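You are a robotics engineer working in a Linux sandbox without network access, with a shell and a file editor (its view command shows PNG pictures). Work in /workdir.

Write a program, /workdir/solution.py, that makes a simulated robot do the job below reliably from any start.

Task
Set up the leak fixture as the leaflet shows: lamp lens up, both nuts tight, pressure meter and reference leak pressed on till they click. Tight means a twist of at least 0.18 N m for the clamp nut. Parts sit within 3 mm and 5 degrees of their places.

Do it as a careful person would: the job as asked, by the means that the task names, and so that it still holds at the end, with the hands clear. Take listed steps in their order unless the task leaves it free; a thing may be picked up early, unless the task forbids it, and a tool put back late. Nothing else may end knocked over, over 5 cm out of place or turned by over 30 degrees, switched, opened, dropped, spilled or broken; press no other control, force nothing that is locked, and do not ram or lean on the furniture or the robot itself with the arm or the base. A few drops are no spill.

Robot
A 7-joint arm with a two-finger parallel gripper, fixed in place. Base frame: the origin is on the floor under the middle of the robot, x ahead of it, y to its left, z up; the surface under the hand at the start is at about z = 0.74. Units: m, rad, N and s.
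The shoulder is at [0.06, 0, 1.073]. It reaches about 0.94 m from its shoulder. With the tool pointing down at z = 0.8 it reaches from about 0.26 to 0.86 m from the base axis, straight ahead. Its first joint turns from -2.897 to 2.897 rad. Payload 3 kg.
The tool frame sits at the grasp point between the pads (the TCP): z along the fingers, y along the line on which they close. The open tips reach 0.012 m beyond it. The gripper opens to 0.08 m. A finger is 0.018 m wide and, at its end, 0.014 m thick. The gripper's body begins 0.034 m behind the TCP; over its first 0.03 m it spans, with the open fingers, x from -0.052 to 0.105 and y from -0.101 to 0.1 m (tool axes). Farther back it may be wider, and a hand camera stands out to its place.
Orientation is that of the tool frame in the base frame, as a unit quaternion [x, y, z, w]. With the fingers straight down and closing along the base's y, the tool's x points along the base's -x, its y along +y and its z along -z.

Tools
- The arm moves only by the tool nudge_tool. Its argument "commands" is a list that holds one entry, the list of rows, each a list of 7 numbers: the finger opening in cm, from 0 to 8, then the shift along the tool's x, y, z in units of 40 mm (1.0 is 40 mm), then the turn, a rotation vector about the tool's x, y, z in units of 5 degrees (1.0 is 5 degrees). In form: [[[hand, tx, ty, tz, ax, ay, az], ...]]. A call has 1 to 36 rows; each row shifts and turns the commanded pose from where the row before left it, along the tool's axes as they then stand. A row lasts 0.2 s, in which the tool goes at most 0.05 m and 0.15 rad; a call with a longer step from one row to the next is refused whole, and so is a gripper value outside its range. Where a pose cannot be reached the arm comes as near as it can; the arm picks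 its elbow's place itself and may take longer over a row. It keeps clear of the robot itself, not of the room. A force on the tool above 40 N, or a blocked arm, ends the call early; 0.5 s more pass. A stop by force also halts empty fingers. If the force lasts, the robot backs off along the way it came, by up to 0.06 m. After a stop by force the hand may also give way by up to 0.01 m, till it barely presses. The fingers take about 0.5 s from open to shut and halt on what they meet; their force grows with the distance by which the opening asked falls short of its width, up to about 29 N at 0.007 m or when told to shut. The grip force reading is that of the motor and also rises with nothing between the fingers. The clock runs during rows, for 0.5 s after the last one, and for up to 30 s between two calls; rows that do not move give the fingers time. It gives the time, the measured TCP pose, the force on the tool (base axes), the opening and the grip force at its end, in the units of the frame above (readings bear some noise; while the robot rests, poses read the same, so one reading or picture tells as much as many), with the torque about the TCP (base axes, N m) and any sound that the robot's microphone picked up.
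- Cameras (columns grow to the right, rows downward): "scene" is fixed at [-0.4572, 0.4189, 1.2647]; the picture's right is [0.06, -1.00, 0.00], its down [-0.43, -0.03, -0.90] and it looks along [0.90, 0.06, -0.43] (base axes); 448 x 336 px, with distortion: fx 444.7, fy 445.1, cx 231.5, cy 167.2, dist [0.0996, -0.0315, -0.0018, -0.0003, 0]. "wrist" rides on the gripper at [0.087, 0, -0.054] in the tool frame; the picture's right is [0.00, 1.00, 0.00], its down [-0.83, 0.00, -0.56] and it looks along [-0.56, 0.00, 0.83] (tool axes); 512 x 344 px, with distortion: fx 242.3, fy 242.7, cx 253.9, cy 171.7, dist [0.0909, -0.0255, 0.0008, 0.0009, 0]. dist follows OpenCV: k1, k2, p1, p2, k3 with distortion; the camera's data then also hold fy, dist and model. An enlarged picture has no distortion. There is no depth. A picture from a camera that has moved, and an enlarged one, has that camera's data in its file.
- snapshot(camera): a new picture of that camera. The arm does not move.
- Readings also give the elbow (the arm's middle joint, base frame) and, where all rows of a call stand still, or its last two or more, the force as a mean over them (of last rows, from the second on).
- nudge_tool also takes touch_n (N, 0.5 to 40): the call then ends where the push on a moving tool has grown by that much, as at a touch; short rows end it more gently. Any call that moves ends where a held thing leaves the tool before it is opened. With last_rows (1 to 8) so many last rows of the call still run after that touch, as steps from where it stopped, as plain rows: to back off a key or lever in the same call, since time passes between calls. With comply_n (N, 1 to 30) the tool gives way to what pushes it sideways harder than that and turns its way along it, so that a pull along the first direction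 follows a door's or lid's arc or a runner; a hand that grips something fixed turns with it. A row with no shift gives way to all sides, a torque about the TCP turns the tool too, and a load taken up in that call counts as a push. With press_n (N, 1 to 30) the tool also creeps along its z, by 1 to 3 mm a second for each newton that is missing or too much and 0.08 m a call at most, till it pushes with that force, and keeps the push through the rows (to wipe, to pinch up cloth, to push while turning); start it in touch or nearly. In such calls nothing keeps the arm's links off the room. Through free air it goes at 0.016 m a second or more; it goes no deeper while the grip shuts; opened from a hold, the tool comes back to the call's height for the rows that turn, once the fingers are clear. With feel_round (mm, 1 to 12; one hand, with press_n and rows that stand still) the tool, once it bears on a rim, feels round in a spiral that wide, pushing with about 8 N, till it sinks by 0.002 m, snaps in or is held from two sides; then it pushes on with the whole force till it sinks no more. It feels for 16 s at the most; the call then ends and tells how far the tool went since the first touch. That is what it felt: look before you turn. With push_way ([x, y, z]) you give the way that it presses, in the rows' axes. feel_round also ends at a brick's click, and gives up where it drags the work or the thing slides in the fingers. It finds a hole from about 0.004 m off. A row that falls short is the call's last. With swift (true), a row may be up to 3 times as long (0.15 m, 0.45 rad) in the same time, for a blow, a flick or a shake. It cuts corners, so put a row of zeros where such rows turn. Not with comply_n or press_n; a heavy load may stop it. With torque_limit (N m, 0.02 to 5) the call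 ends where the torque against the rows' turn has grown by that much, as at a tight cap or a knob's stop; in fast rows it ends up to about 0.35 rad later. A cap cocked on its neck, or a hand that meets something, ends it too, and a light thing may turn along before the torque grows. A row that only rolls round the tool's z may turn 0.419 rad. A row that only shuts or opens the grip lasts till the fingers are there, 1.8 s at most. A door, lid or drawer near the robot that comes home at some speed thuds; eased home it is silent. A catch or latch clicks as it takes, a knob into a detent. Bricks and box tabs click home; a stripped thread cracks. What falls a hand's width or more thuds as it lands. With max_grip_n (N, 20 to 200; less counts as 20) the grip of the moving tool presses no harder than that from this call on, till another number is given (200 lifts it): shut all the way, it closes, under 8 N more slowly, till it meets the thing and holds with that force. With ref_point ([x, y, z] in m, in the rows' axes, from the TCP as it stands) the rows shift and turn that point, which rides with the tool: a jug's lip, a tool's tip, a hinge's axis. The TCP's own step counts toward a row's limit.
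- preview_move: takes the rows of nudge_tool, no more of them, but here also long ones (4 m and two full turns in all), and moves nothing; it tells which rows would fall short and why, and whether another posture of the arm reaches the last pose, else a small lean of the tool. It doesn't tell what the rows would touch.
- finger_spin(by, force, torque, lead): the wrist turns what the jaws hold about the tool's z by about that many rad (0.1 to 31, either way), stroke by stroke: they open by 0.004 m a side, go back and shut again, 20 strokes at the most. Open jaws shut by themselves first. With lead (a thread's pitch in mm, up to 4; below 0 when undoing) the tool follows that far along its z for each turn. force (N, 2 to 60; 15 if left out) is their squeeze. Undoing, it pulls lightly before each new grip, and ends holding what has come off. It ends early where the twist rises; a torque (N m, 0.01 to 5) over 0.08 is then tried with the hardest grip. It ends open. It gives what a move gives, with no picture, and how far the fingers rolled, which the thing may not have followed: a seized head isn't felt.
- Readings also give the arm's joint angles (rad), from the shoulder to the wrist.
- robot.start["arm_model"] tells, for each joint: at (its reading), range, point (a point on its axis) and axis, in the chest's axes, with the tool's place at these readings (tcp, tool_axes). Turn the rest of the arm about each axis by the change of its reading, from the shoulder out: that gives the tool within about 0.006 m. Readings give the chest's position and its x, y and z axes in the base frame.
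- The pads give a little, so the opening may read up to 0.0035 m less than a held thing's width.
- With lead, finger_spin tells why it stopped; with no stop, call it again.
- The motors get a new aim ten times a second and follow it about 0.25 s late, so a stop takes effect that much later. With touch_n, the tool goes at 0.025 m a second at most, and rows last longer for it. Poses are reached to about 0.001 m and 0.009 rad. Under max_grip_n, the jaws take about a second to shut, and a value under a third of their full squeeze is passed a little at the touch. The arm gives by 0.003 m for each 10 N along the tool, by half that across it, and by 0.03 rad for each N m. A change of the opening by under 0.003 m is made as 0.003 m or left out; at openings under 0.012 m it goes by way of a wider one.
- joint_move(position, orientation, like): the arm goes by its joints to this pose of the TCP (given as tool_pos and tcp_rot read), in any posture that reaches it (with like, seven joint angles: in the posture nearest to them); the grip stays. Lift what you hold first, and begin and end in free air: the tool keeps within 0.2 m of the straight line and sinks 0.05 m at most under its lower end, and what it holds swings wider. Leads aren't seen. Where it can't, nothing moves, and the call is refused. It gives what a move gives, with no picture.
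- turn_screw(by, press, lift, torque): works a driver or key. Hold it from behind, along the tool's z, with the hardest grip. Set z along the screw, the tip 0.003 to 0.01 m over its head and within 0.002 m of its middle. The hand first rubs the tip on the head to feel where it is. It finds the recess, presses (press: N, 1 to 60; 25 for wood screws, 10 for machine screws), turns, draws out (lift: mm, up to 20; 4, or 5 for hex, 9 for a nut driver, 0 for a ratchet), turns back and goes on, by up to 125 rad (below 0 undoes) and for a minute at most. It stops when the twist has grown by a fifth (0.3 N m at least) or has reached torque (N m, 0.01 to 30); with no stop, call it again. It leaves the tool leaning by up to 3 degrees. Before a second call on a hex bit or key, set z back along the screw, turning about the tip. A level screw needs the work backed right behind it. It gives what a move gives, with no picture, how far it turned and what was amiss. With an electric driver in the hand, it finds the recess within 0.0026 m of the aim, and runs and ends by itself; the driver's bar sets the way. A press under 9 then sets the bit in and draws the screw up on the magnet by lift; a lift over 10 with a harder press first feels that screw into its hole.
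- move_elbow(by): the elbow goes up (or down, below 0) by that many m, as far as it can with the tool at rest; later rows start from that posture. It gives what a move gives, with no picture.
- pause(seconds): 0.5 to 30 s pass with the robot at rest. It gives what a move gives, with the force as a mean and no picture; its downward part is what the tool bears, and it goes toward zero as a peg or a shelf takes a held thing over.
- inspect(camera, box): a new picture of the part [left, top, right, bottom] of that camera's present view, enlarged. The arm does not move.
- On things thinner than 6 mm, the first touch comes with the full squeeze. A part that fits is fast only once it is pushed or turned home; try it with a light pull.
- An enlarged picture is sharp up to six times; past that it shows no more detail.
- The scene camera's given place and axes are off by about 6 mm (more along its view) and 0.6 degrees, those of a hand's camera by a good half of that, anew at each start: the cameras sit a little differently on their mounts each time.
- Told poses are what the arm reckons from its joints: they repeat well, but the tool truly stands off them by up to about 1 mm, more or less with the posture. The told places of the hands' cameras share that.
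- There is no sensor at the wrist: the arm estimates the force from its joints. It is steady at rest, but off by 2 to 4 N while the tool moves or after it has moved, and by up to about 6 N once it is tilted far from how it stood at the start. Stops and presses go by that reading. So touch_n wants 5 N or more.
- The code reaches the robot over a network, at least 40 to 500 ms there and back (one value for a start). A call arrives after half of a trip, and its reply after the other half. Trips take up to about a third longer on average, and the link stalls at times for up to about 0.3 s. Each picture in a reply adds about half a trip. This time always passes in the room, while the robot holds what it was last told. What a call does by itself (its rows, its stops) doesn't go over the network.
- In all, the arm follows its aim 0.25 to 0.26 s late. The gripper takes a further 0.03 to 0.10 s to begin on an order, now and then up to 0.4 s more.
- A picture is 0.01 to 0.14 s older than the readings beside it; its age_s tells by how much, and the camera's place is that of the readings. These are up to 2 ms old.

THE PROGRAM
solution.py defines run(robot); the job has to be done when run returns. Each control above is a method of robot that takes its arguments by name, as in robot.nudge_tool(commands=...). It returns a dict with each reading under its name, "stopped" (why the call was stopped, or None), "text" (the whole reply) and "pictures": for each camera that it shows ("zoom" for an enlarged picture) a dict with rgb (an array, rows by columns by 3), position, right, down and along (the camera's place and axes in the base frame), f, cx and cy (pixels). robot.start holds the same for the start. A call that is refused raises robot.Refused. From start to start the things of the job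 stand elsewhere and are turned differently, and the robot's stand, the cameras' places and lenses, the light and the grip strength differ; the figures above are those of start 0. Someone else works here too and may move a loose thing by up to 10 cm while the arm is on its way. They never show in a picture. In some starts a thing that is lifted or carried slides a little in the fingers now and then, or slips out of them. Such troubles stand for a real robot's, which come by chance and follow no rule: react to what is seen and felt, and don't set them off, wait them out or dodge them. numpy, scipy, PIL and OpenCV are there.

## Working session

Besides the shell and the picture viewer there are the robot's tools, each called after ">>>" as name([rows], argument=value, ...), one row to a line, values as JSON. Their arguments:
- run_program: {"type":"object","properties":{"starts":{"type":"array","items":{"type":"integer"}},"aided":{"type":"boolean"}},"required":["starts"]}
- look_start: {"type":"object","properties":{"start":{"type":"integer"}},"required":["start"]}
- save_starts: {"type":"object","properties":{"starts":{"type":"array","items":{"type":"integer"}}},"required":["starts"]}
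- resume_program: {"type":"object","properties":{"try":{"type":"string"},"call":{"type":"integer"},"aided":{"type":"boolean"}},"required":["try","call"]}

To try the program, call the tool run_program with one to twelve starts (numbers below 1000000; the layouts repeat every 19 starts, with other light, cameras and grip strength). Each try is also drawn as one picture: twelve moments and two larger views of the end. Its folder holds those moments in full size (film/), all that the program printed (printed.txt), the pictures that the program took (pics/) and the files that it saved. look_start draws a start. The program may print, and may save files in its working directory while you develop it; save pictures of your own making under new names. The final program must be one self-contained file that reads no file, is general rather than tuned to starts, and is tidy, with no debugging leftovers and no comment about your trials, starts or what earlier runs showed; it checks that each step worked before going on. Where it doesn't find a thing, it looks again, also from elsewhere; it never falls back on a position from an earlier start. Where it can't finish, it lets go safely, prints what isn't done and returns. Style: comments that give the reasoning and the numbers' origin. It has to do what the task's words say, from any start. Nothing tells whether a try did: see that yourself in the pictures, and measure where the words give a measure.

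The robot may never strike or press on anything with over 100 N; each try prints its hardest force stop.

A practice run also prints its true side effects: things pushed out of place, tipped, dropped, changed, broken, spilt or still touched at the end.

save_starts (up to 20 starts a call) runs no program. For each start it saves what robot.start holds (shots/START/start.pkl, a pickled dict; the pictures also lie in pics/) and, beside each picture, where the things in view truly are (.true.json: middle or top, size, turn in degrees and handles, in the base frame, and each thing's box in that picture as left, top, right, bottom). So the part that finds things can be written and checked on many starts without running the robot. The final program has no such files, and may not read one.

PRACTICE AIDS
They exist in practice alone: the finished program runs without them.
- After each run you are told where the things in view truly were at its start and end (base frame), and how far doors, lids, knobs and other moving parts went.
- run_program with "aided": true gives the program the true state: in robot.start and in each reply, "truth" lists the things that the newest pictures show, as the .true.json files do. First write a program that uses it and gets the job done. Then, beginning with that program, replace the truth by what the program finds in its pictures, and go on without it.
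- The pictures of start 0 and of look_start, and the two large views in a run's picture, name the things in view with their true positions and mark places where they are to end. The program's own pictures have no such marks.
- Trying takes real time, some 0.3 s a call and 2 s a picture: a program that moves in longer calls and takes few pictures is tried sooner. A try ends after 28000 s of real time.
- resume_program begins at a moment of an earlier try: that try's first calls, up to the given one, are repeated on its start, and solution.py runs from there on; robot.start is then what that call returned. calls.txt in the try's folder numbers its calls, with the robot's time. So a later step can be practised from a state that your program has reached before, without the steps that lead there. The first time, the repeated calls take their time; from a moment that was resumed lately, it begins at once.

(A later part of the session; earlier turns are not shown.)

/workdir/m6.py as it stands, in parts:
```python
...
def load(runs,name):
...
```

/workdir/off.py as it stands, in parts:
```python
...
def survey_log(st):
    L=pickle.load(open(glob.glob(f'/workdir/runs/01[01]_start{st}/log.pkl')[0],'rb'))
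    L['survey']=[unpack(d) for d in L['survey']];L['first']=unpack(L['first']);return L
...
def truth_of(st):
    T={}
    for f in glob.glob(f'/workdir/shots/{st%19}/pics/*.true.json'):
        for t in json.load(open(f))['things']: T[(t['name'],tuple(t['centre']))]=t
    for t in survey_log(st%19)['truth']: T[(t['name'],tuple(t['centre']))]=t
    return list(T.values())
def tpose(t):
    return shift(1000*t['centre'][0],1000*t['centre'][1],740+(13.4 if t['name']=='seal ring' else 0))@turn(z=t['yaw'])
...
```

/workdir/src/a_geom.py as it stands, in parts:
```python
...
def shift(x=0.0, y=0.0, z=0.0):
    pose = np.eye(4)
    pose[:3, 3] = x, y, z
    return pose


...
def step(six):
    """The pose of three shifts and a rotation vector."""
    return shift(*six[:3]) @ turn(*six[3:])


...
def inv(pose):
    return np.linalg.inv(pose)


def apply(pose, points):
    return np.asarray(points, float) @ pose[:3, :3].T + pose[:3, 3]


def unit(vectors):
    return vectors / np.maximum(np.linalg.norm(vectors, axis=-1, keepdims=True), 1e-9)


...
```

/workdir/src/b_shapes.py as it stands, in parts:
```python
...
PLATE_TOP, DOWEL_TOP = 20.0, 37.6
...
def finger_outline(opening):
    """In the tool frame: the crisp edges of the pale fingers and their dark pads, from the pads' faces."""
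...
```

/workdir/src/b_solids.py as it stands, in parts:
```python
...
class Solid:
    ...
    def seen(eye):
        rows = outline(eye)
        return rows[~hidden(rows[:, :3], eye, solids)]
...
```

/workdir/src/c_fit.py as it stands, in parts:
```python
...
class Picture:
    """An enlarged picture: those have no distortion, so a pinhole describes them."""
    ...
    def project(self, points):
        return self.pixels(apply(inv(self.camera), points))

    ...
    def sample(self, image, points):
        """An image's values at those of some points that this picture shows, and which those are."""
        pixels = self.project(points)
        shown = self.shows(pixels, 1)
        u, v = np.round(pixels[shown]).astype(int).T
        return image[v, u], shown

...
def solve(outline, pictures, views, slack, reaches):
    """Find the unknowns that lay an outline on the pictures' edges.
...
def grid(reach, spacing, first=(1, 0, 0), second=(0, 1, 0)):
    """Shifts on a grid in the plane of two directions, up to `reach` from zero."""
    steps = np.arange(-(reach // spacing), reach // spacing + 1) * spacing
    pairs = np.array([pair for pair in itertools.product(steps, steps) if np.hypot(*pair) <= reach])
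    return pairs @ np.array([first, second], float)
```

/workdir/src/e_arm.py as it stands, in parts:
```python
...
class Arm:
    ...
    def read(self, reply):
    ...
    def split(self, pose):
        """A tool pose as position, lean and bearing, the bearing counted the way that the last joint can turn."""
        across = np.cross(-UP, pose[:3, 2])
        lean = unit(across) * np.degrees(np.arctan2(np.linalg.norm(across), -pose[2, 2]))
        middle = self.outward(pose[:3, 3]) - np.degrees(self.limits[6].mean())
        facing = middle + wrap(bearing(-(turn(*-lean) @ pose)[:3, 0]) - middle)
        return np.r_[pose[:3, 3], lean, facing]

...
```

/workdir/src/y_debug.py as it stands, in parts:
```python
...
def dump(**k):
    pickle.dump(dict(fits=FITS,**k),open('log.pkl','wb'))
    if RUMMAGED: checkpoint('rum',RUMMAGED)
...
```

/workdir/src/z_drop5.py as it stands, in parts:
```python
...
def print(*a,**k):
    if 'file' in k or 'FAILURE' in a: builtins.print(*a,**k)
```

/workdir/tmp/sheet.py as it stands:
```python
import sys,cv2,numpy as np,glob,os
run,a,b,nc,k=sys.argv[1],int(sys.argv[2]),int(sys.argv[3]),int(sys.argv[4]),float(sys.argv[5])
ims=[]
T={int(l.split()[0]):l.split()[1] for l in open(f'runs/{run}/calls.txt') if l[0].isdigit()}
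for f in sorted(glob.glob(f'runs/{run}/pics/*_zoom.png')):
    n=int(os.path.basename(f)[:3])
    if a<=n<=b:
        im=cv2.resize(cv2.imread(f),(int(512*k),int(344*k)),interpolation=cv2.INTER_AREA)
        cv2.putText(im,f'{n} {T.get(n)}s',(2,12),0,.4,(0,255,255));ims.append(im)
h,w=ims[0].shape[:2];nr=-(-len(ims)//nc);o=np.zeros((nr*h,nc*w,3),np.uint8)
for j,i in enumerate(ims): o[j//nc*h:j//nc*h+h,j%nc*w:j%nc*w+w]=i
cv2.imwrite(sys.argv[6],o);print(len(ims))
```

>>> run_program(starts=[213,214,215,216,217,218,219,220,221,222,223,224])

```text
start 213: the program ran to its end; ended at 746 s after 301 calls; force stops 0; side effects: none; picture: runs/085_start213/film.png
truly, at the start (base frame, m): nylon nest middle [0.481, 0.523, 0.758], turned -77.0 degrees; seal ring middle [0.251, 0.525, 0.755], turned 147.0 degrees; deck lamp middle [0.683, 0.497, 0.757], turned -112.0 degrees; test bell middle [0.403, 0.709, 0.755], turned 107.0 degrees; clamp bar middle [0.825, 0.28, 0.747], turned 141.0 degrees; pressure meter middle [0.775, 0.224, 0.759], turned 35.0 degrees; reference leak middle [0.529, 0.201, 0.751], turned -50.0 degrees; clamp nut middle [0.794, 0.036, 0.75], turned 90.0 degrees; clamp nut middle [0.699, 0.254, 0.75], turned -169.0 degrees; seal rest middle [0.251, 0.525, 0.746], turned 57.0 degrees
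truly, at the end (base frame, m): nylon nest middle [0.611, 0.4, 0.778], turned -45.0 degrees; seal ring middle [0.61, 0.399, 0.788], turned 88.0 degrees; deck lamp middle [0.61, 0.4, 0.792], turned 147.0 degrees; test bell middle [0.611, 0.399, 0.806], turned 54.0 degrees; clamp bar middle [0.611, 0.4, 0.829], turned 135.0 degrees; pressure meter middle [0.518, 0.419, 0.788], turned 143.0 degrees; reference leak middle [0.631, 0.306, 0.79], turned -39.0 degrees; clamp nut middle [0.562, 0.449, 0.846], turned 106.0 degrees; clamp nut middle [0.661, 0.35, 0.846], turned -147.0 degrees
fit the lamp: it is not between the fingers
fit the lamp: it is not where it was
The fixture is set up.

start 214: the program ran to its end; ended at 885 s after 321 calls; force stops 0; side effects: none; picture: runs/085_start214/film.png
truly, at the start (base frame, m): nylon nest middle [0.477, 0.686, 0.758], turned -26.0 degrees; seal ring middle [0.273, 0.516, 0.755], turned 108.0 degrees; deck lamp middle [0.422, 0.542, 0.757], turned 156.0 degrees; test bell middle [0.61, 0.566, 0.755], turned -77.0 degrees; clamp bar middle [0.804, 0.37, 0.747], turned -65.0 degrees; pressure meter middle [0.631, 0.207, 0.759], turned 153.0 degrees; reference leak middle [0.793, 0.055, 0.751], turned 177.0 degrees; clamp nut middle [0.715, 0.231, 0.75], turned 0.0 degrees; clamp nut middle [0.698, 0.485, 0.75], turned -120.0 degrees; seal rest middle [0.273, 0.516, 0.746], turned 18.0 degrees
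truly, at the end (base frame, m): nylon nest middle [0.577, 0.435, 0.778], turned -45.0 degrees; seal ring middle [0.576, 0.436, 0.788], turned 91.0 degrees; deck lamp middle [0.576, 0.436, 0.792], turned 128.0 degrees; test bell middle [0.577, 0.435, 0.806], turned -91.0 degrees; clamp bar middle [0.576, 0.435, 0.829], turned -45.0 degrees; pressure meter middle [0.483, 0.455, 0.788], turned -20.0 degrees; reference leak middle [0.596, 0.342, 0.79], turned -18.0 degrees; clamp nut middle [0.527, 0.484, 0.846], turned -2.0 degrees; clamp nut middle [0.626, 0.385, 0.846], turned 19.0 degrees
fit the pressure meter: it is not where it was
fit the reference leak: it slipped out of the fingers
The fixture is set up.

start 215: the program ran to its end; ended at 727 s after 299 calls; force stops 0; side effects: none; picture: runs/085_start215/film.png
truly, at the start (base frame, m): nylon nest middle [0.303, 0.601, 0.758], turned -30.0 degrees; seal ring middle [0.228, 0.778, 0.755], turned 128.0 degrees; deck lamp middle [0.447, 0.702, 0.757], turned 107.0 degrees; test bell middle [0.571, 0.652, 0.755], turned -127.0 degrees; clamp bar middle [0.745, 0.277, 0.747], turned -71.0 degrees; pressure meter middle [0.436, 0.342, 0.759], turned 19.0 degrees; reference leak middle [0.644, 0.497, 0.751], turned -43.0 degrees; clamp nut middle [0.697, 0.517, 0.75], turned 170.0 degrees; clamp nut middle [0.606, 0.319, 0.75], turned 100.0 degrees
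truly, at the end (base frame, m): nylon nest middle [0.506, 0.506, 0.778], turned -45.0 degrees; seal ring middle [0.507, 0.506, 0.788], turned -164.0 degrees; deck lamp middle [0.506, 0.505, 0.792], turned 166.0 degrees; test bell middle [0.505, 0.506, 0.806], turned -147.0 degrees; clamp bar middle [0.506, 0.505, 0.829], turned -45.0 degrees; pressure meter middle [0.412, 0.525, 0.788], turned 158.0 degrees; reference leak middle [0.525, 0.412, 0.79], turned -38.0 degrees; clamp nut middle [0.555, 0.456, 0.846], turned 145.0 degrees; clamp nut middle [0.456, 0.555, 0.846], turned 99.0 degrees
The fixture is set up.

start 216: the program ran to its end; ended at 848 s after 310 calls; force stops 0; side effects: none; picture: runs/085_start216/film.png
truly, at the start (base frame, m): nylon nest middle [0.598, 0.676, 0.758], turned -37.0 degrees; seal ring middle [0.339, 0.506, 0.755], turned 125.0 degrees; deck lamp middle [0.411, 0.395, 0.757], turned 3.0 degrees; test bell middle [0.471, 0.495, 0.755], turned 176.0 degrees; clamp bar middle [0.822, 0.123, 0.747], turned -108.0 degrees; pressure meter middle [0.669, 0.43, 0.759], turned -41.0 degrees; reference leak middle [0.551, 0.164, 0.751], turned -172.0 degrees; clamp nut middle [0.573, 0.514, 0.75], turned 106.0 degrees; clamp nut middle [0.719, 0.171, 0.75], turned -2.0 degrees
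truly, at the end (base frame, m): nylon nest middle [0.647, 0.365, 0.778], turned -45.0 degrees; seal ring middle [0.648, 0.365, 0.788], turned 87.0 degrees; deck lamp middle [0.647, 0.365, 0.792], turned -42.0 degrees; test bell middle [0.648, 0.365, 0.806], turned 139.0 degrees; clamp bar middle [0.648, 0.364, 0.829], turned 135.0 degrees; pressure meter middle [0.554, 0.384, 0.788], turned 66.0 degrees; reference leak middle [0.667, 0.271, 0.79], turned -55.0 degrees; clamp nut middle [0.697, 0.315, 0.846], turned 46.0 degrees; clamp nut middle [0.598, 0.414, 0.846], turned 10.0 degrees
The fixture is set up.

start 217: the program ran to its end; ended at 849 s after 318 calls; force stops 0; side effects: none; picture: runs/085_start217/film.png
truly, at the start (base frame, m): nylon nest middle [0.282, 0.563, 0.758], turned 15.0 degrees; seal ring middle [0.344, 0.679, 0.755], turned 113.0 degrees; deck lamp middle [0.475, 0.64, 0.757], turned -58.0 degrees; test bell middle [0.617, 0.535, 0.755], turned 78.0 degrees; clamp bar middle [0.763, 0.35, 0.747], turned 94.0 degrees; pressure meter middle [0.553, 0.248, 0.759], turned 168.0 degrees; reference leak middle [0.829, 0.13, 0.751], turned 34.0 degrees; clamp nut middle [0.496, 0.343, 0.75], turned -162.0 degrees; clamp nut middle [0.683, 0.453, 0.75], turned -174.0 degrees
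truly, at the end (base frame, m): nylon nest middle [0.541, 0.471, 0.778], turned -45.0 degrees; seal ring middle [0.541, 0.471, 0.788], turned -177.0 degrees; deck lamp middle [0.541, 0.471, 0.792], turned -110.0 degrees; test bell middle [0.541, 0.471, 0.806], turned -110.0 degrees; clamp bar middle [0.541, 0.471, 0.829], turned -45.0 degrees; pressure meter middle [0.448, 0.49, 0.788], turned -37.0 degrees; reference leak middle [0.561, 0.377, 0.79], turned -64.0 degrees; clamp nut middle [0.59, 0.421, 0.846], turned 148.0 degrees; clamp nut middle [0.491, 0.52, 0.846], turned 155.0 degrees
The fixture is set up.

start 218: the program ran to its end; ended at 742 s after 286 calls; force stops 0; side effects: none; picture: runs/085_start218/film.png
truly, at the start (base frame, m): nylon nest middle [0.2, 0.648, 0.758], turned -83.0 degrees; seal ring middle [0.18, 0.784, 0.755], turned 167.0 degrees; deck lamp middle [0.321, 0.746, 0.757], turned 149.0 degrees; test bell middle [0.533, 0.671, 0.755], turned -103.0 degrees; clamp bar middle [0.679, 0.237, 0.747], turned -116.0 degrees; pressure meter middle [0.518, 0.33, 0.759], turned 40.0 degrees; reference leak middle [0.618, 0.383, 0.751], turned 59.0 degrees; clamp nut middle [0.457, 0.299, 0.75], turned 175.0 degrees; clamp nut middle [0.36, 0.398, 0.75], turned -97.0 degrees; seal rest middle [0.18, 0.784, 0.746], turned 77.0 degrees
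truly, at the end (base frame, m): nylon nest middle [0.435, 0.576, 0.778], turned -45.0 degrees; seal ring middle [0.435, 0.576, 0.788], turned -138.0 degrees; deck lamp middle [0.436, 0.576, 0.792], turned 161.0 degrees; test bell middle [0.435, 0.576, 0.806], turned 141.0 degrees; clamp bar middle [0.436, 0.576, 0.829], turned -45.0 degrees; pressure meter middle [0.342, 0.596, 0.788], turned -173.0 degrees; reference leak middle [0.455, 0.483, 0.79], turned -42.0 degrees; clamp nut middle [0.385, 0.626, 0.846], turned 168.0 degrees; clamp nut middle [0.484, 0.527, 0.846], turned -122.0 degrees
The fixture is set up.

start 219: the program ran to its end; ended at 711 s after 290 calls; force stops 0; side effects: none; picture: runs/085_start219/film.png
truly, at the start (base frame, m): nylon nest middle [0.62, 0.551, 0.758], turned -22.0 degrees; seal ring middle [0.421, 0.666, 0.755], turned 101.0 degrees; deck lamp middle [0.249, 0.578, 0.757], turned -25.0 degrees; test bell middle [0.391, 0.446, 0.755], turned 143.0 degrees; clamp bar middle [0.873, 0.092, 0.747], turned 11.0 degrees; pressure meter middle [0.552, 0.163, 0.759], turned 22.0 degrees; reference leak middle [0.727, 0.19, 0.751], turned 142.0 degrees; clamp nut middle [0.777, 0.363, 0.75], turned -99.0 degrees; clamp nut middle [0.705, 0.125, 0.75], turned -139.0 degrees
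truly, at the end (base frame, m): nylon nest middle [0.612, 0.4, 0.778], turned -45.0 degrees; seal ring middle [0.612, 0.4, 0.788], turned -170.0 degrees; deck lamp middle [0.611, 0.401, 0.792], turned -85.0 degrees; test bell middle [0.612, 0.4, 0.806], turned 107.0 degrees; clamp bar middle [0.612, 0.4, 0.829], turned -45.0 degrees; pressure meter middle [0.518, 0.419, 0.788], turned -174.0 degrees; reference leak middle [0.631, 0.306, 0.79], turned -63.0 degrees; clamp nut middle [0.661, 0.35, 0.846], turned -128.0 degrees; clamp nut middle [0.562, 0.449, 0.846], turned -128.0 degrees
fit the reference leak: it slipped out of the fingers
The fixture is set up.

start 220: the program ran to its end; ended at 824 s after 299 calls; force stops 0; side effects: none; picture: runs/085_start220/film.png
truly, at the start (base frame, m): nylon nest middle [0.225, 0.494, 0.758], turned 98.0 degrees; seal ring middle [0.09, 0.712, 0.755], turned 146.0 degrees; deck lamp middle [-0.002, 0.774, 0.757], turned 79.0 degrees; test bell middle [0.077, 0.841, 0.755], turned 133.0 degrees; clamp bar middle [0.666, 0.467, 0.747], turned -140.0 degrees; pressure meter middle [0.455, 0.379, 0.759], turned -48.0 degrees; reference leak middle [0.542, 0.543, 0.751], turned 142.0 degrees; clamp nut middle [0.741, 0.441, 0.75], turned -24.0 degrees; clamp nut middle [0.416, 0.453, 0.75], turned 91.0 degrees
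truly, at the end (base frame, m): nylon nest middle [0.364, 0.647, 0.778], turned 135.0 degrees; seal ring middle [0.365, 0.648, 0.788], turned -177.0 degrees; deck lamp middle [0.364, 0.647, 0.792], turned 75.0 degrees; test bell middle [0.364, 0.647, 0.806], turned 146.0 degrees; clamp bar middle [0.364, 0.646, 0.829], turned -45.0 degrees; pressure meter middle [0.271, 0.667, 0.788], turned 100.0 degrees; reference leak middle [0.384, 0.554, 0.79], turned -63.0 degrees; clamp nut middle [0.414, 0.598, 0.846], turned -25.0 degrees; clamp nut middle [0.315, 0.697, 0.846], turned 62.0 degrees
The fixture is set up.

start 221: the program ran to its end; ended at 747 s after 305 calls; force stops 0; side effects: none; picture: runs/085_start221/film.png
truly, at the start (base frame, m): nylon nest middle [0.237, 0.509, 0.758], turned -103.0 degrees; seal ring middle [0.303, 0.826, 0.755], turned 138.0 degrees; deck lamp middle [0.416, 0.324, 0.757], turned 111.0 degrees; test bell middle [0.332, 0.619, 0.755], turned 64.0 degrees; clamp bar middle [0.672, 0.335, 0.747], turned 130.0 degrees; pressure meter middle [0.754, 0.398, 0.759], turned 131.0 degrees; reference leak middle [0.699, 0.512, 0.751], turned -12.0 degrees; clamp nut middle [0.627, 0.282, 0.75], turned 141.0 degrees; clamp nut middle [0.688, 0.436, 0.75], turned 68.0 degrees
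truly, at the end (base frame, m): nylon nest middle [0.506, 0.506, 0.778], turned -45.0 degrees; seal ring middle [0.507, 0.506, 0.788], turned -172.0 degrees; deck lamp middle [0.505, 0.506, 0.792], turned 154.0 degrees; test bell middle [0.507, 0.506, 0.806], turned 75.0 degrees; clamp bar middle [0.506, 0.505, 0.829], turned -45.0 degrees; pressure meter middle [0.412, 0.525, 0.788], turned 158.0 degrees; reference leak middle [0.525, 0.412, 0.79], turned -18.0 degrees; clamp nut middle [0.456, 0.555, 0.846], turned 132.0 degrees; clamp nut middle [0.555, 0.456, 0.846], turned 62.0 degrees
The fixture is set up.

start 222: the program ran to its end; ended at 376 s after 149 calls; force stops 0; side effects: none; picture: runs/085_start222/film.png
truly, at the start (base frame, m): nylon nest middle [0.385, 0.378, 0.758], turned -163.0 degrees; seal ring middle [0.183, 0.633, 0.755], turned 170.0 degrees; deck lamp middle [0.402, 0.602, 0.757], turned -60.0 degrees; test bell middle [0.34, 0.773, 0.755], turned 47.0 degrees; clamp bar middle [0.848, 0.348, 0.747], turned -24.0 degrees; pressure meter middle [0.762, 0.151, 0.759], turned -147.0 degrees; reference leak middle [0.555, 0.137, 0.751], turned 177.0 degrees; clamp nut middle [0.428, 0.249, 0.75], turned -179.0 degrees; clamp nut middle [0.679, 0.195, 0.75], turned -75.0 degrees
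truly, at the end (base frame, m): nylon nest middle [0.385, 0.378, 0.758], turned -163.0 degrees; seal ring middle [0.183, 0.633, 0.755], turned 170.0 degrees; deck lamp middle [0.402, 0.602, 0.757], turned -60.0 degrees; test bell middle [0.34, 0.773, 0.755], turned 47.0 degrees; clamp bar middle [0.848, 0.348, 0.747], turned -24.0 degrees; pressure meter middle [0.762, 0.151, 0.759], turned -147.0 degrees; reference leak middle [0.555, 0.137, 0.751], turned 177.0 degrees; clamp nut middle [0.428, 0.249, 0.75], turned -179.0 degrees; clamp nut middle [0.679, 0.195, 0.75], turned -75.0 degrees; seal rest middle [0.183, 0.633, 0.746], turned 80.0 degrees
Stopped: the nest was not found. Not done: fit the nest; fit the seal ring; fit the lamp; fit the bell; fit the bar; fit the nut on the blue side; fit the nut on the red side; tighten the nut on the blue side; tighten the nut on the red side; retighten the nut on the blue side; fit the pressure meter; fit the reference leak.

start 223: the program ran to its end; ended at 850 s after 312 calls; force stops 0; side effects: none; picture: runs/085_start223/film.png
truly, at the start (base frame, m): nylon nest middle [0.406, 0.564, 0.758], turned 24.0 degrees; seal ring middle [0.304, 0.676, 0.755], turned 131.0 degrees; deck lamp middle [0.639, 0.516, 0.757], turned -40.0 degrees; test bell middle [0.49, 0.655, 0.755], turned 75.0 degrees; clamp bar middle [0.517, 0.267, 0.747], turned 124.0 degrees; pressure meter middle [0.416, 0.374, 0.759], turned -22.0 degrees; reference leak middle [0.734, 0.467, 0.751], turned -125.0 degrees; clamp nut middle [0.781, 0.421, 0.75], turned 122.0 degrees; clamp nut middle [0.643, 0.278, 0.75], turned -139.0 degrees
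truly, at the end (base frame, m): nylon nest middle [0.576, 0.435, 0.778], turned -45.0 degrees; seal ring middle [0.576, 0.435, 0.788], turned 59.0 degrees; deck lamp middle [0.575, 0.434, 0.792], turned -77.0 degrees; test bell middle [0.576, 0.434, 0.806], turned 17.0 degrees; clamp bar middle [0.576, 0.435, 0.829], turned 135.0 degrees; pressure meter middle [0.483, 0.455, 0.788], turned 109.0 degrees; reference leak middle [0.596, 0.342, 0.79], turned -19.0 degrees; clamp nut middle [0.626, 0.385, 0.846], turned 130.0 degrees; clamp nut middle [0.527, 0.484, 0.846], turned -91.0 degrees
fit the seal ring: it slipped out of the fingers
The fixture is set up.

start 224: the program ran to its end; ended at 818 s after 325 calls; force stops 0; side effects: none; picture: runs/085_start224/film.png
truly, at the start (base frame, m): nylon nest middle [0.53, 0.605, 0.758], turned 0.0 degrees; seal ring middle [0.362, 0.757, 0.755], turned 98.0 degrees; deck lamp middle [0.759, 0.364, 0.757], turned -156.0 degrees; test bell middle [0.424, 0.669, 0.755], turned 158.0 degrees; clamp bar middle [0.753, 0.143, 0.747], turned 60.0 degrees; pressure meter middle [0.736, 0.272, 0.759], turned 158.0 degrees; reference leak middle [0.855, 0.256, 0.751], turned 72.0 degrees; clamp nut middle [0.718, 0.454, 0.75], turned -169.0 degrees; clamp nut middle [0.481, 0.347, 0.75], turned -3.0 degrees
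truly, at the end (base frame, m): nylon nest middle [0.576, 0.435, 0.778], turned -45.0 degrees; seal ring middle [0.576, 0.435, 0.788], turned 48.0 degrees; deck lamp middle [0.575, 0.435, 0.792], turned 175.0 degrees; test bell middle [0.576, 0.436, 0.806], turned 108.0 degrees; clamp bar middle [0.576, 0.434, 0.829], turned -45.0 degrees; pressure meter middle [0.483, 0.455, 0.788], turned -7.0 degrees; reference leak middle [0.596, 0.342, 0.79], turned -18.0 degrees; clamp nut middle [0.626, 0.385, 0.846], turned 1.0 degrees; clamp nut middle [0.527, 0.484, 0.846], turned -29.0 degrees
fit the seal ring: it does not sit right
fit the seal ring: the fingers did not shut on it
The fixture is set up.
```

```bash
cd /workdir && python3 tmp/sheet.py 085_start222 0 60 7 0.42 tmp/a.png; cat tmp/load.py; cat off.py | head -60
```

```text
39
import sys,glob,os,types
os.chdir('/tmp')
import importlib.util
spec=importlib.util.spec_from_file_location('solution','/workdir/solution.py');S=importlib.util.module_from_spec(spec);sys.modules['solution']=S;spec.loader.exec_module(S)
globals().update({k:v for k,v in vars(S).items() if not k.startswith('__')})
S.log=S.dbg=lambda *a:None
class R: start=None;Refused=Exception
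def cp(run,k): return restore(R(),f'{run}/cp_{k}.pkl')
import pickle,glob,sys
for f in ['a_geom','b_shapes','b_solids','c_fit','d_find','e_arm','f_bench','g_plan']: exec(open(f'/workdir/src/{f}.py').read())
from lib import tile,save
np.set_printoptions(suppress=True,linewidth=200)
def unpack(d):
    p=Picture.__new__(Picture);p.__dict__.update(d);p.rgb=p.rgb.astype(np.float32);return p
def overlay(p,outline,pose,k=1.5,im=None):
    if im is None:
        im=p.rgb.copy();im[p.clear==0]*=.75;im=cv2.resize(im.astype(np.uint8),None,fx=k,fy=k,interpolation=cv2.INTER_CUBIC)
    e=p.edges(outline,inv(p.camera)@pose,.6) if outline else None
    if e:
        _,px,n,off,hit,sc=e
        for u,o,h in zip(px,off,hit): cv2.circle(im,tuple(np.round((u+.5)*k-.5).astype(int).tolist()),1,(0,255,0) if h and abs(o)<max(1,.35*sc) else (255,0,255),-1)
    return im
def survey_log(st):
    L=pickle.load(open(glob.glob(f'/workdir/runs/01[01]_start{st}/log.pkl')[0],'rb'))
    L['survey']=[unpack(d) for d in L['survey']];L['first']=unpack(L['first']);return L
import json
def truth_of(st):
    T={}
    for f in glob.glob(f'/workdir/shots/{st%19}/pics/*.true.json'):
        for t in json.load(open(f))['things']: T[(t['name'],tuple(t['centre']))]=t
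    for t in survey_log(st%19)['truth']: T[(t['name'],tuple(t['centre']))]=t
    return list(T.values())
def tpose(t):
    return shift(1000*t['centre'][0],1000*t['centre'][1],740+(13.4 if t['name']=='seal ring' else 0))@turn(z=t['yaw'])
def dbg(*a): pass
def log(*a): pass
NAMES={'nylon nest':NEST,'seal ring':RING,'deck lamp':LAMP,'test bell':BELL,'clamp bar':BAR,'clamp nut':NUT,'pressure meter':METER,'reference leak':LEAK}
def true_bench(st):
    L=survey_log(st)
    class R: start=L['start']
    b=Bench(Arm(R));b.fixture=L['F'];b.table=L['F'][2,3];b.leaflet=spot_leaflet(L['survey'],L['F'])[0]
    for t in truth_of(st):
        P=shift(1000*t['centre'][0],1000*t['centre'][1],b.table)@turn(z=t['yaw'])
        if t['name']=='seal rest': b.seal_rest=P
        k=NAMES.get(t['name'])
        if k and not any(x.kind is k and gap(x.pose@inv(x.rest),P)<8 for x in b.things): b.things.append(Thing(k,P@k.rests[0],k.rests[0]))
    return b
```

View /workdir/tmp/a.png

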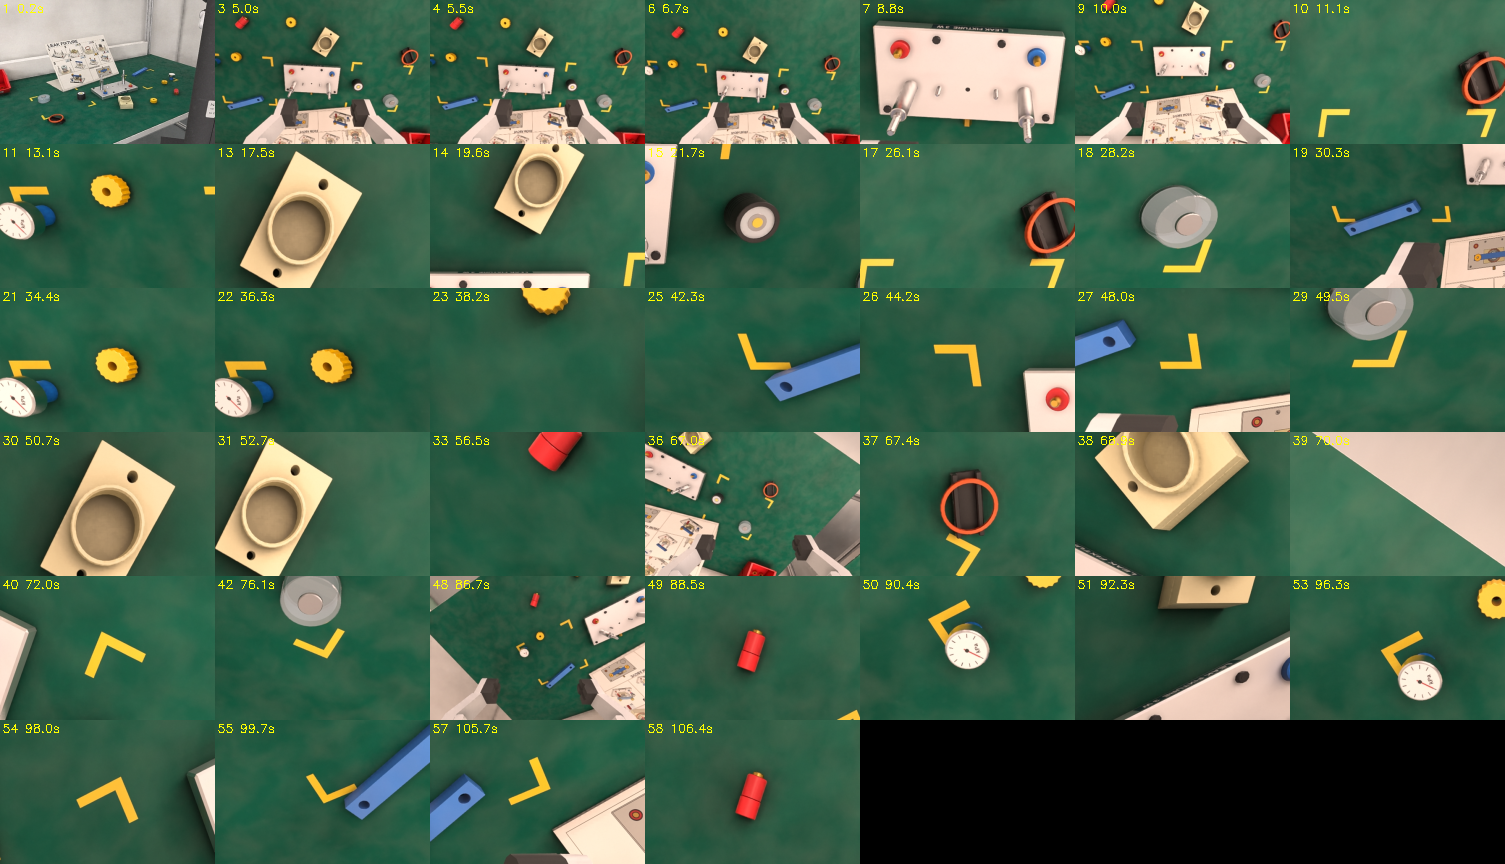

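```bash
cd /workdir && cat > tmp/cast.py <<'EOF'
exec(open('/workdir/off.py').read())
import os,re
rows=[];seen=set();OUT={}
FX={st:survey_log(st)['F'] for st in range(19)}
TR={st:truth_of(st) for st in range(19)}
for d in sorted(glob.glob('/workdir/runs/0[4-8]*_start*'),reverse=True):
    st=int(d.split('start')[1])
    if st in seen or not os.path.exists(d+'/pics/000_scene.png'): continue
    F=FX[st%19];pics=[]
    for f in sorted(glob.glob(d+'/pics/0[01]*_zoom.json'))[1:]:
        j=json.load(open(f))
        if j['position'][2]>1.1 and j['f']<260 and j['along'][2]<-0.8:
            j['rgb']=cv2.imread(f[:-4]+'png')[...,::-1].copy();pics.append(Picture(j))
    if not pics: continue
    face=apply(F,grid(90,6.,second=(0,.4,0))+[0,-25,PLATE_TOP])
    nest=[tpose(t) for t in TR[st%19] if t['name']=='nylon nest'][0]
    top=apply(nest,[[x,y,25] for x in(-36,-30,30,36) for y in (-20,-15,15,20)])
    pl=[p.sample(p.rgb,face)[0] for p in pics];ne=[p.sample(p.rgb,top)[0] for p in pics]
    pl=[v for v in pl if len(v)>50];ne=[v for v in ne if len(v)>10]
    if not pl or not ne: continue
    seen.add(st);OUT[st]=(d,np.median(pl[0],0),np.median(ne[0],0))
def hsv(c): return cv2.cvtColor(np.float32(c)[None,None]/255,cv2.COLOR_RGB2HSV)[0,0]
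pickle.dump(OUT,open('/workdir/tmp/cast.pkl','wb'))
R=[(st,*pl,pl[0]/pl[1],pl[2]/pl[1],*hsv(ne),*hsv(ne/pl*pl.mean())) for st,(d,pl,ne) in OUT.items()]
R=np.array(R);print(len(R))
print('st plate rgb, r/g b/g, nest hsv raw, nest hsv balanced')
print(np.percentile(R[:,1:],[0,2,10,50,90,98,100],axis=0).round(2))
o=np.argsort(R[:,6]);print(R[o[:10]].round(2));print(R[o[-6:]].round(2))
EOF
python3 tmp/cast.py
```

```text
189
st plate rgb, r/g b/g, nest hsv raw, nest hsv balanced
[[177.   172.   166.     0.93   0.92  27.27   0.01   0.28  26.1    0.01   0.28]
 [189.76 186.28 184.8    0.95   0.95  44.25   0.04   0.34  49.52   0.03   0.34]
 [209.   207.   205.6    0.98   0.97  46.71   0.13   0.83  50.57   0.13   0.82]
 [231.   231.   230.     1.     1.    53.47   0.2    0.95  54.01   0.19   0.95]
 [255.   254.   253.     1.03   1.01  61.06   0.25   1.    61.64   0.23   1.  ]
 [255.   255.   255.     1.05   1.02  76.44   0.28   1.    70.88   0.24   1.  ]
 [255.   255.   255.     1.15   1.04 120.     0.36   1.    83.79   0.25   1.03]]
[[ 59.   248.   241.   235.     1.03   0.98  27.27   0.06   0.34  26.1    0.01   0.33]
 [138.   247.   242.   238.     1.02   0.98  36.     0.05   0.42  68.81   0.01   0.42]
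 [222.   251.   218.   202.     1.15   0.93  37.17   0.36   1.    57.9    0.21   0.89]
 [ 68.   196.   184.   180.     1.07   0.98  43.64   0.23   0.76  59.74   0.16   0.72]
 [192.   248.   237.   230.     1.05   0.97  44.44   0.17   0.3   59.54   0.11   0.29]
 [117.   243.   236.   236.     1.03   1.    44.5    0.25   0.96  50.4    0.22   0.94]
 [204.   230.   221.   217.     1.04   0.98  45.12   0.25   0.96  53.16   0.2    0.93]
 [105.   230.   224.   224.     1.03   1.    45.39   0.24   0.96  51.05   0.21   0.94]
 [143.   213.   205.   198.     1.04   0.97  45.5    0.26   0.89  52.13   0.21   0.86]
 [205.   191.   187.   188.     1.02   1.01  45.6    0.24   0.82  50.13   0.23   0.81]]
[[ 12.   222.   230.   236.     0.97   1.03  70.     0.12   0.94  54.64   0.16   0.95]
 [211.   255.   255.   255.     1.     1.    75.     0.02   0.35  75.     0.02   0.35]
 [163.   211.   225.   229.     0.94   1.02  81.     0.13   0.9   53.46   0.16   0.91]
 [101.   239.   253.   255.     0.94   1.01  83.81   0.12   1.    57.07   0.14   0.99]
 [ 10.   209.   224.   232.     0.93   1.04  90.97   0.1    0.61  53.23   0.14   0.61]
 [173.   232.   234.   234.     0.99   1.   120.     0.01   0.28  83.79   0.01   0.28]]
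```

```bash
cd /workdir && cat > tmp/cast2.py <<'EOF'
exec(open('/workdir/off.py').read())
import os
OUT=pickle.load(open('/workdir/tmp/cast.pkl','rb'))
def hsv(c): return cv2.cvtColor(np.float32(c)[None,None]/255,cv2.COLOR_RGB2HSV)[0,0]
cam=shift(87,0,-54);cam[:3,:3]=np.stack([[0,1,0],unit(np.array([-.83,0,-.56])),unit(np.array([-.56,0,.83]))],1)
R=[];ims=[]
for st,(d,pl,ne) in OUT.items():
    f=sorted(glob.glob(d+'/pics/0[01]*_zoom.json'))[1]
    j=json.load(open(f));j['rgb']=cv2.imread(f[:-4]+'png')[...,::-1].copy();p=Picture(j);p.camera=cam
    # the pale arm of each finger, at an opening of 50
    pts=np.array([[9.5,s*(25+y),z] for s in(1,-1) for z in np.arange(-22,-8,1.) for y in np.arange(-3,3.1,1)+12+(-z-5)*.6])
    v=p.sample(p.rgb,pts)[0]
    if len(ims)<6 or st==222:
        im=j['rgb'].copy()
        for u in p.project(pts): cv2.circle(im,tuple(np.round(u).astype(int).tolist()),0,(255,0,255),-1)
        ims.append(im)
    fi=np.median(v,0)
    R.append((st,fi[1],fi[0]/fi[1],fi[2]/fi[1],pl[1],pl[0]/pl[1],pl[2]/pl[1],*hsv(ne),*hsv(ne/fi*fi.mean())[:2],*hsv(ne/pl*pl.mean())[:2]))
R=np.array(R);R=R[R[:,9]>.6]
print('finger g, r/g, b/g | plate g r/g b/g | nest raw hsv | by finger hs | by plate hs')
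print(np.percentile(R[:,1:],[0,2,10,50,90,98,100],axis=0).round(2))
ok=R[:,4]<240
print('diff',np.percentile(R[ok,2:4]-R[ok,5:7],[0,5,50,95,100],axis=0).round(3))
print(R[np.isin(R[:,0],[222,10,101,163,68])].round(2))
cv2.imwrite('/workdir/tmp/a.png',np.vstack([np.hstack(ims[:3]),np.hstack(ims[3:6])])[...,::-1])
EOF
python3 tmp/cast2.py
```

```text
finger g, r/g, b/g | plate g r/g b/g | nest raw hsv | by finger hs | by plate hs
[[ 84.5    0.45   0.55 172.     0.93   0.92  37.17   0.03   0.61   8.3    0.03  44.15   0.03]
 [126.3    0.84   0.88 185.8    0.95   0.95  45.28   0.09   0.77  46.09   0.08  50.03   0.09]
 [195.5    0.96   0.97 207.     0.98   0.97  46.89   0.14   0.85  47.22   0.15  50.96   0.14]
 [220.     0.99   1.   230.     1.     1.    53.68   0.2    0.95  50.55   0.21  54.01   0.19]
 [246.     1.02   1.02 254.     1.03   1.01  60.83   0.25   1.    61.73   0.26  61.18   0.23]
 [255.     1.05   1.03 255.     1.05   1.02  69.85   0.28   1.   144.66   0.32  70.35   0.24]
 [255.     1.13   1.05 255.     1.15   1.04  90.97   0.36   1.   359.74   0.55  72.68   0.25]]
diff [[-0.534 -0.447]
 [-0.026 -0.013]
 [-0.016  0.009]
 [-0.008  0.017]
 [ 0.029  0.024]]
[[222.   219.     1.13   0.94 218.     1.15   0.93  37.17   0.36   1.    53.8    0.23  57.9    0.21]
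 [163.   220.5    0.93   1.03 225.     0.94   1.02  81.     0.13   0.9   49.83   0.18  53.46   0.16]
 [ 10.   235.     0.92   1.05 224.     0.93   1.04  90.97   0.1    0.61  49.06   0.17  53.23   0.14]
 [101.   209.     0.93   1.03 253.     0.94   1.01  83.81   0.12   1.    51.57   0.17  57.07   0.14]
 [ 68.   190.     1.04   0.98 184.     1.07   0.98  43.64   0.23   0.76  51.17   0.19  59.74   0.16]]
```

View /workdir/tmp/a.png

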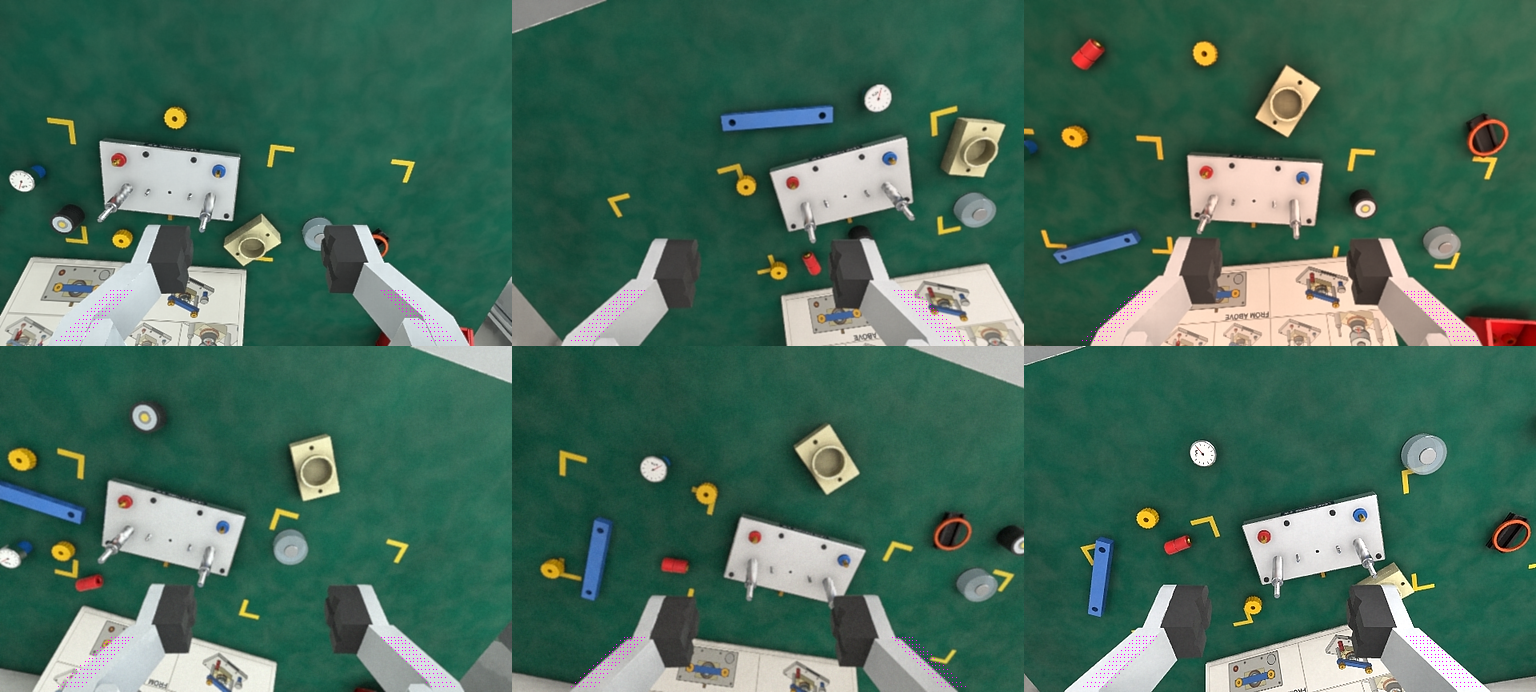

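```bash
cd /workdir && cat > tmp/cast3.py <<'EOF'
exec(open('/workdir/off.py').read())
OUT=pickle.load(open('/workdir/tmp/cast.pkl','rb'))
def hsv(c): return cv2.cvtColor(np.float32(c)[None,None]/255,cv2.COLOR_RGB2HSV)[0,0]
cam=shift(86.7,0,-53.6);cam[:3,:3]=Rotation.from_matrix(np.stack([[0,1,0],unit(np.array([-.827,0,-.562])),unit(np.array([-.562,0,.827]))],1)).as_matrix()
R=[];ims=[]
for st,(d,pl,ne) in OUT.items():
    f=sorted(glob.glob(d+'/pics/0[01]*_zoom.json'))[1]
    j=json.load(open(f));j['rgb']=cv2.imread(f[:-4]+'png')[...,::-1].copy();p=Picture(j)
    o=finger_outline(50.)
    x,sc=solve(lambda e:o,[p],lambda x:[inv(cam@step(x))],[4,4,4,.5,.5,.5],[9,7,5,3,2,1,.6,.4,.4])
    if sc<.7: print('bad',st,sc);continue
    p.camera=cam@step(x)
    pts=np.array([[x,s*(25+5+.58*back),-back] for s in(1,-1) for back in range(8,14) for x in range(-6,7,2)],float)
    v=p.sample(p.rgb,pts)[0]
    if len(ims)<3:
        im=j['rgb'].copy()
        for u in p.project(pts): cv2.circle(im,tuple(np.round(u).astype(int).tolist()),0,(255,0,255),-1)
        ims.append(im)
    fi=v.mean(0)
    R.append((st,fi[1],fi[0]/fi[1],fi[2]/fi[1],pl[1],pl[0]/pl[1],pl[2]/pl[1],*hsv(ne),*hsv(ne/fi*fi.mean())[:2],*hsv(ne/pl*pl.mean())[:2],(v.max(1)>252).mean()))
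R=np.array(R);R=R[R[:,9]>.6]
print('finger g, r/g, b/g | plate g r/g b/g | nest raw hsv | by finger hs | by plate hs | clipped')
print(np.percentile(R[:,1:],[0,2,10,50,90,98,100],axis=0).round(2))
ok=R[:,4]<240
print('diff',np.percentile(R[ok,2:4]-R[ok,5:7],[0,5,50,95,100],axis=0).round(3))
print(R[np.isin(R[:,0],[222,10,101,163,68])].round(2))
print(R[np.argsort(R[:,11])[:8]].round(2))
cv2.imwrite('/workdir/tmp/a.png',np.hstack(ims[:3])[...,::-1])
EOF
python3 tmp/cast3.py; grep -n "def calibrate" -A22 src/e_arm.py; grep -n "def finger_outline" -B2 -A16 src/b_shapes.py | tail -8
```

```text
finger g, r/g, b/g | plate g r/g b/g | nest raw hsv | by finger hs | by plate hs | clipped
[[143.85   0.9    0.92 172.     0.93   0.92  37.17   0.03   0.61  37.43   0.03  44.15   0.03   0.  ]
 [153.68   0.92   0.95 185.8    0.95   0.95  45.28   0.09   0.77  45.44   0.08  50.03   0.09   0.  ]
 [167.31   0.96   0.97 207.     0.98   0.97  46.89   0.14   0.85  46.56   0.15  50.96   0.14   0.  ]
 [182.69   0.99   0.99 230.     1.     1.    53.68   0.2    0.95  49.28   0.21  54.01   0.19   0.  ]
 [204.9    1.02   1.02 254.     1.03   1.01  60.83   0.25   1.    59.72   0.25  61.18   0.23   0.  ]
 [221.73   1.04   1.03 255.     1.05   1.02  69.85   0.28   1.    73.53   0.26  70.35   0.24   0.39]
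 [230.27   1.13   1.04 255.     1.15   1.04  90.97   0.36   1.   185.63   0.27  72.68   0.25   0.51]]
diff [[-0.032 -0.01 ]
 [-0.025 -0.007]
 [-0.019  0.002]
 [-0.014  0.011]
 [-0.012  0.018]]
[[222.   177.71   1.13   0.93 218.     1.15   0.93  37.17   0.36   1.    53.7    0.22  57.9    0.21   0.  ]
 [163.   188.6    0.92   1.02 225.     0.94   1.02  81.     0.13   0.9   48.7    0.17  53.46   0.16   0.  ]
 [ 10.   186.12   0.91   1.03 224.     0.93   1.04  90.97   0.1    0.61  45.93   0.16  53.23   0.14   0.  ]
 [101.   168.82   0.92   1.04 253.     0.94   1.01  83.81   0.12   1.    49.32   0.18  57.07   0.14   0.  ]
 [ 68.   169.11   1.03   0.98 184.     1.07   0.98  43.64   0.23   0.76  50.07   0.19  59.74   0.16   0.  ]]
[[128.   207.98   1.03   0.97 255.     1.     1.    60.     0.03   1.   185.63   0.03  60.     0.03   0.  ]
 [185.   216.05   0.99   0.98 255.     1.     1.    60.     0.04   1.    37.43   0.03  60.     0.04   0.  ]
 [206.   180.76   0.99   0.97 255.     1.     1.    61.67   0.07   1.    50.63   0.05  61.67   0.07   0.  ]
 [126.   221.65   0.99   0.99 255.     1.     1.    60.     0.06   1.    51.07   0.05  60.     0.06   0.4 ]
 [119.   186.5    1.     0.98 255.     1.     1.    60.     0.12   1.    60.31   0.1   60.     0.12   0.  ]
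 [113.   177.68   1.02   1.   254.     1.     1.    60.     0.11   1.    73.69   0.1   62.26   0.1    0.  ]
 [190.   199.17   0.99   1.   254.     1.     1.    60.     0.11   1.    55.9    0.11  62.14   0.11   0.  ]
 [183.   191.6    1.     0.99 247.     1.01   1.    60.     0.12   1.    59.84   0.12  66.     0.12   0.  ]]
242:    def calibrate(self):
243-        """Find how the camera sits on the hand from where it shows the fingers. True if they were clear to see."""
244-        pictures = []
245-        for _ in range(2):
246-            pictures.append(self.look(apply(self.pose, box_corners([[-9, -60, -24], [9, 60, 14]]))))
247-            pictures[-1].clear[:] = 1
248-        outline = finger_outline(self.opening)
249-        # The mount is said to be off by 3 to 4 mm and a third of a degree.
250-        x, score = solve(lambda eye: outline, pictures, lambda x: [inv(self.camera @ step(x))] * 2,
251-                         [4, 4, 4, 0.5, 0.5, 0.5], [9, 7, 5, 3, 2, 1, 0.6, 0.4, 0.4])
252-        if score > 0.75:
253-            self.mount, self.mount_doubt = step(x), 1.2
254-        return score > 0.75
106-    rows = np.vstack([line(a, b, outward, colour, 14) for a, b, outward, colour in edges])
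107-    rows[:, 1] += opening / 2
108-    return np.vstack([rows, rows * ([1, -1, 1] * 3 + [1, 1, 1])])
109-
110-
111-def fixture_outline(eye):
112-    """Origin under the centre hole, x from the blue port to the red one, y toward the leaflet."""
113-    rows = [rim(2.85, PLATE_TOP, DARK, eye, count=12)]
```

>>> save_starts(starts=[1000,1001,1002,1003,1004,1005,1006,1007,1008,1009,1010,1011,1012,1013,1014,1015,1016,1017,1018,1019])

```text
shots/1000: start.pkl, pics/000_scene.true.json, pics/000_wrist.true.json
shots/1001: start.pkl, pics/000_scene.true.json, pics/000_wrist.true.json
shots/1002: start.pkl, pics/000_scene.true.json, pics/000_wrist.true.json
shots/1003: start.pkl, pics/000_scene.true.json, pics/000_wrist.true.json
shots/1004: start.pkl, pics/000_scene.true.json, pics/000_wrist.true.json
shots/1005: start.pkl, pics/000_scene.true.json, pics/000_wrist.true.json
shots/1006: start.pkl, pics/000_scene.true.json, pics/000_wrist.true.json
shots/1007: start.pkl, pics/000_scene.true.json, pics/000_wrist.true.json
shots/1008: start.pkl, pics/000_scene.true.json, pics/000_wrist.true.json
shots/1009: start.pkl, pics/000_scene.true.json, pics/000_wrist.true.json
shots/1010: start.pkl, pics/000_scene.true.json, pics/000_wrist.true.json
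shots/1011: start.pkl, pics/000_scene.true.json, pics/000_wrist.true.json
shots/1012: start.pkl, pics/000_scene.true.json, pics/000_wrist.true.json
shots/1013: start.pkl, pics/000_scene.true.json, pics/000_wrist.true.json
shots/1014: start.pkl, pics/000_scene.true.json, pics/000_wrist.true.json
shots/1015: start.pkl, pics/000_scene.true.json, pics/000_wrist.true.json
shots/1016: start.pkl, pics/000_scene.true.json, pics/000_wrist.true.json
shots/1017: start.pkl, pics/000_scene.true.json, pics/000_wrist.true.json
shots/1018: start.pkl, pics/000_scene.true.json, pics/000_wrist.true.json
shots/1019: start.pkl, pics/000_scene.true.json, pics/000_wrist.true.json
```

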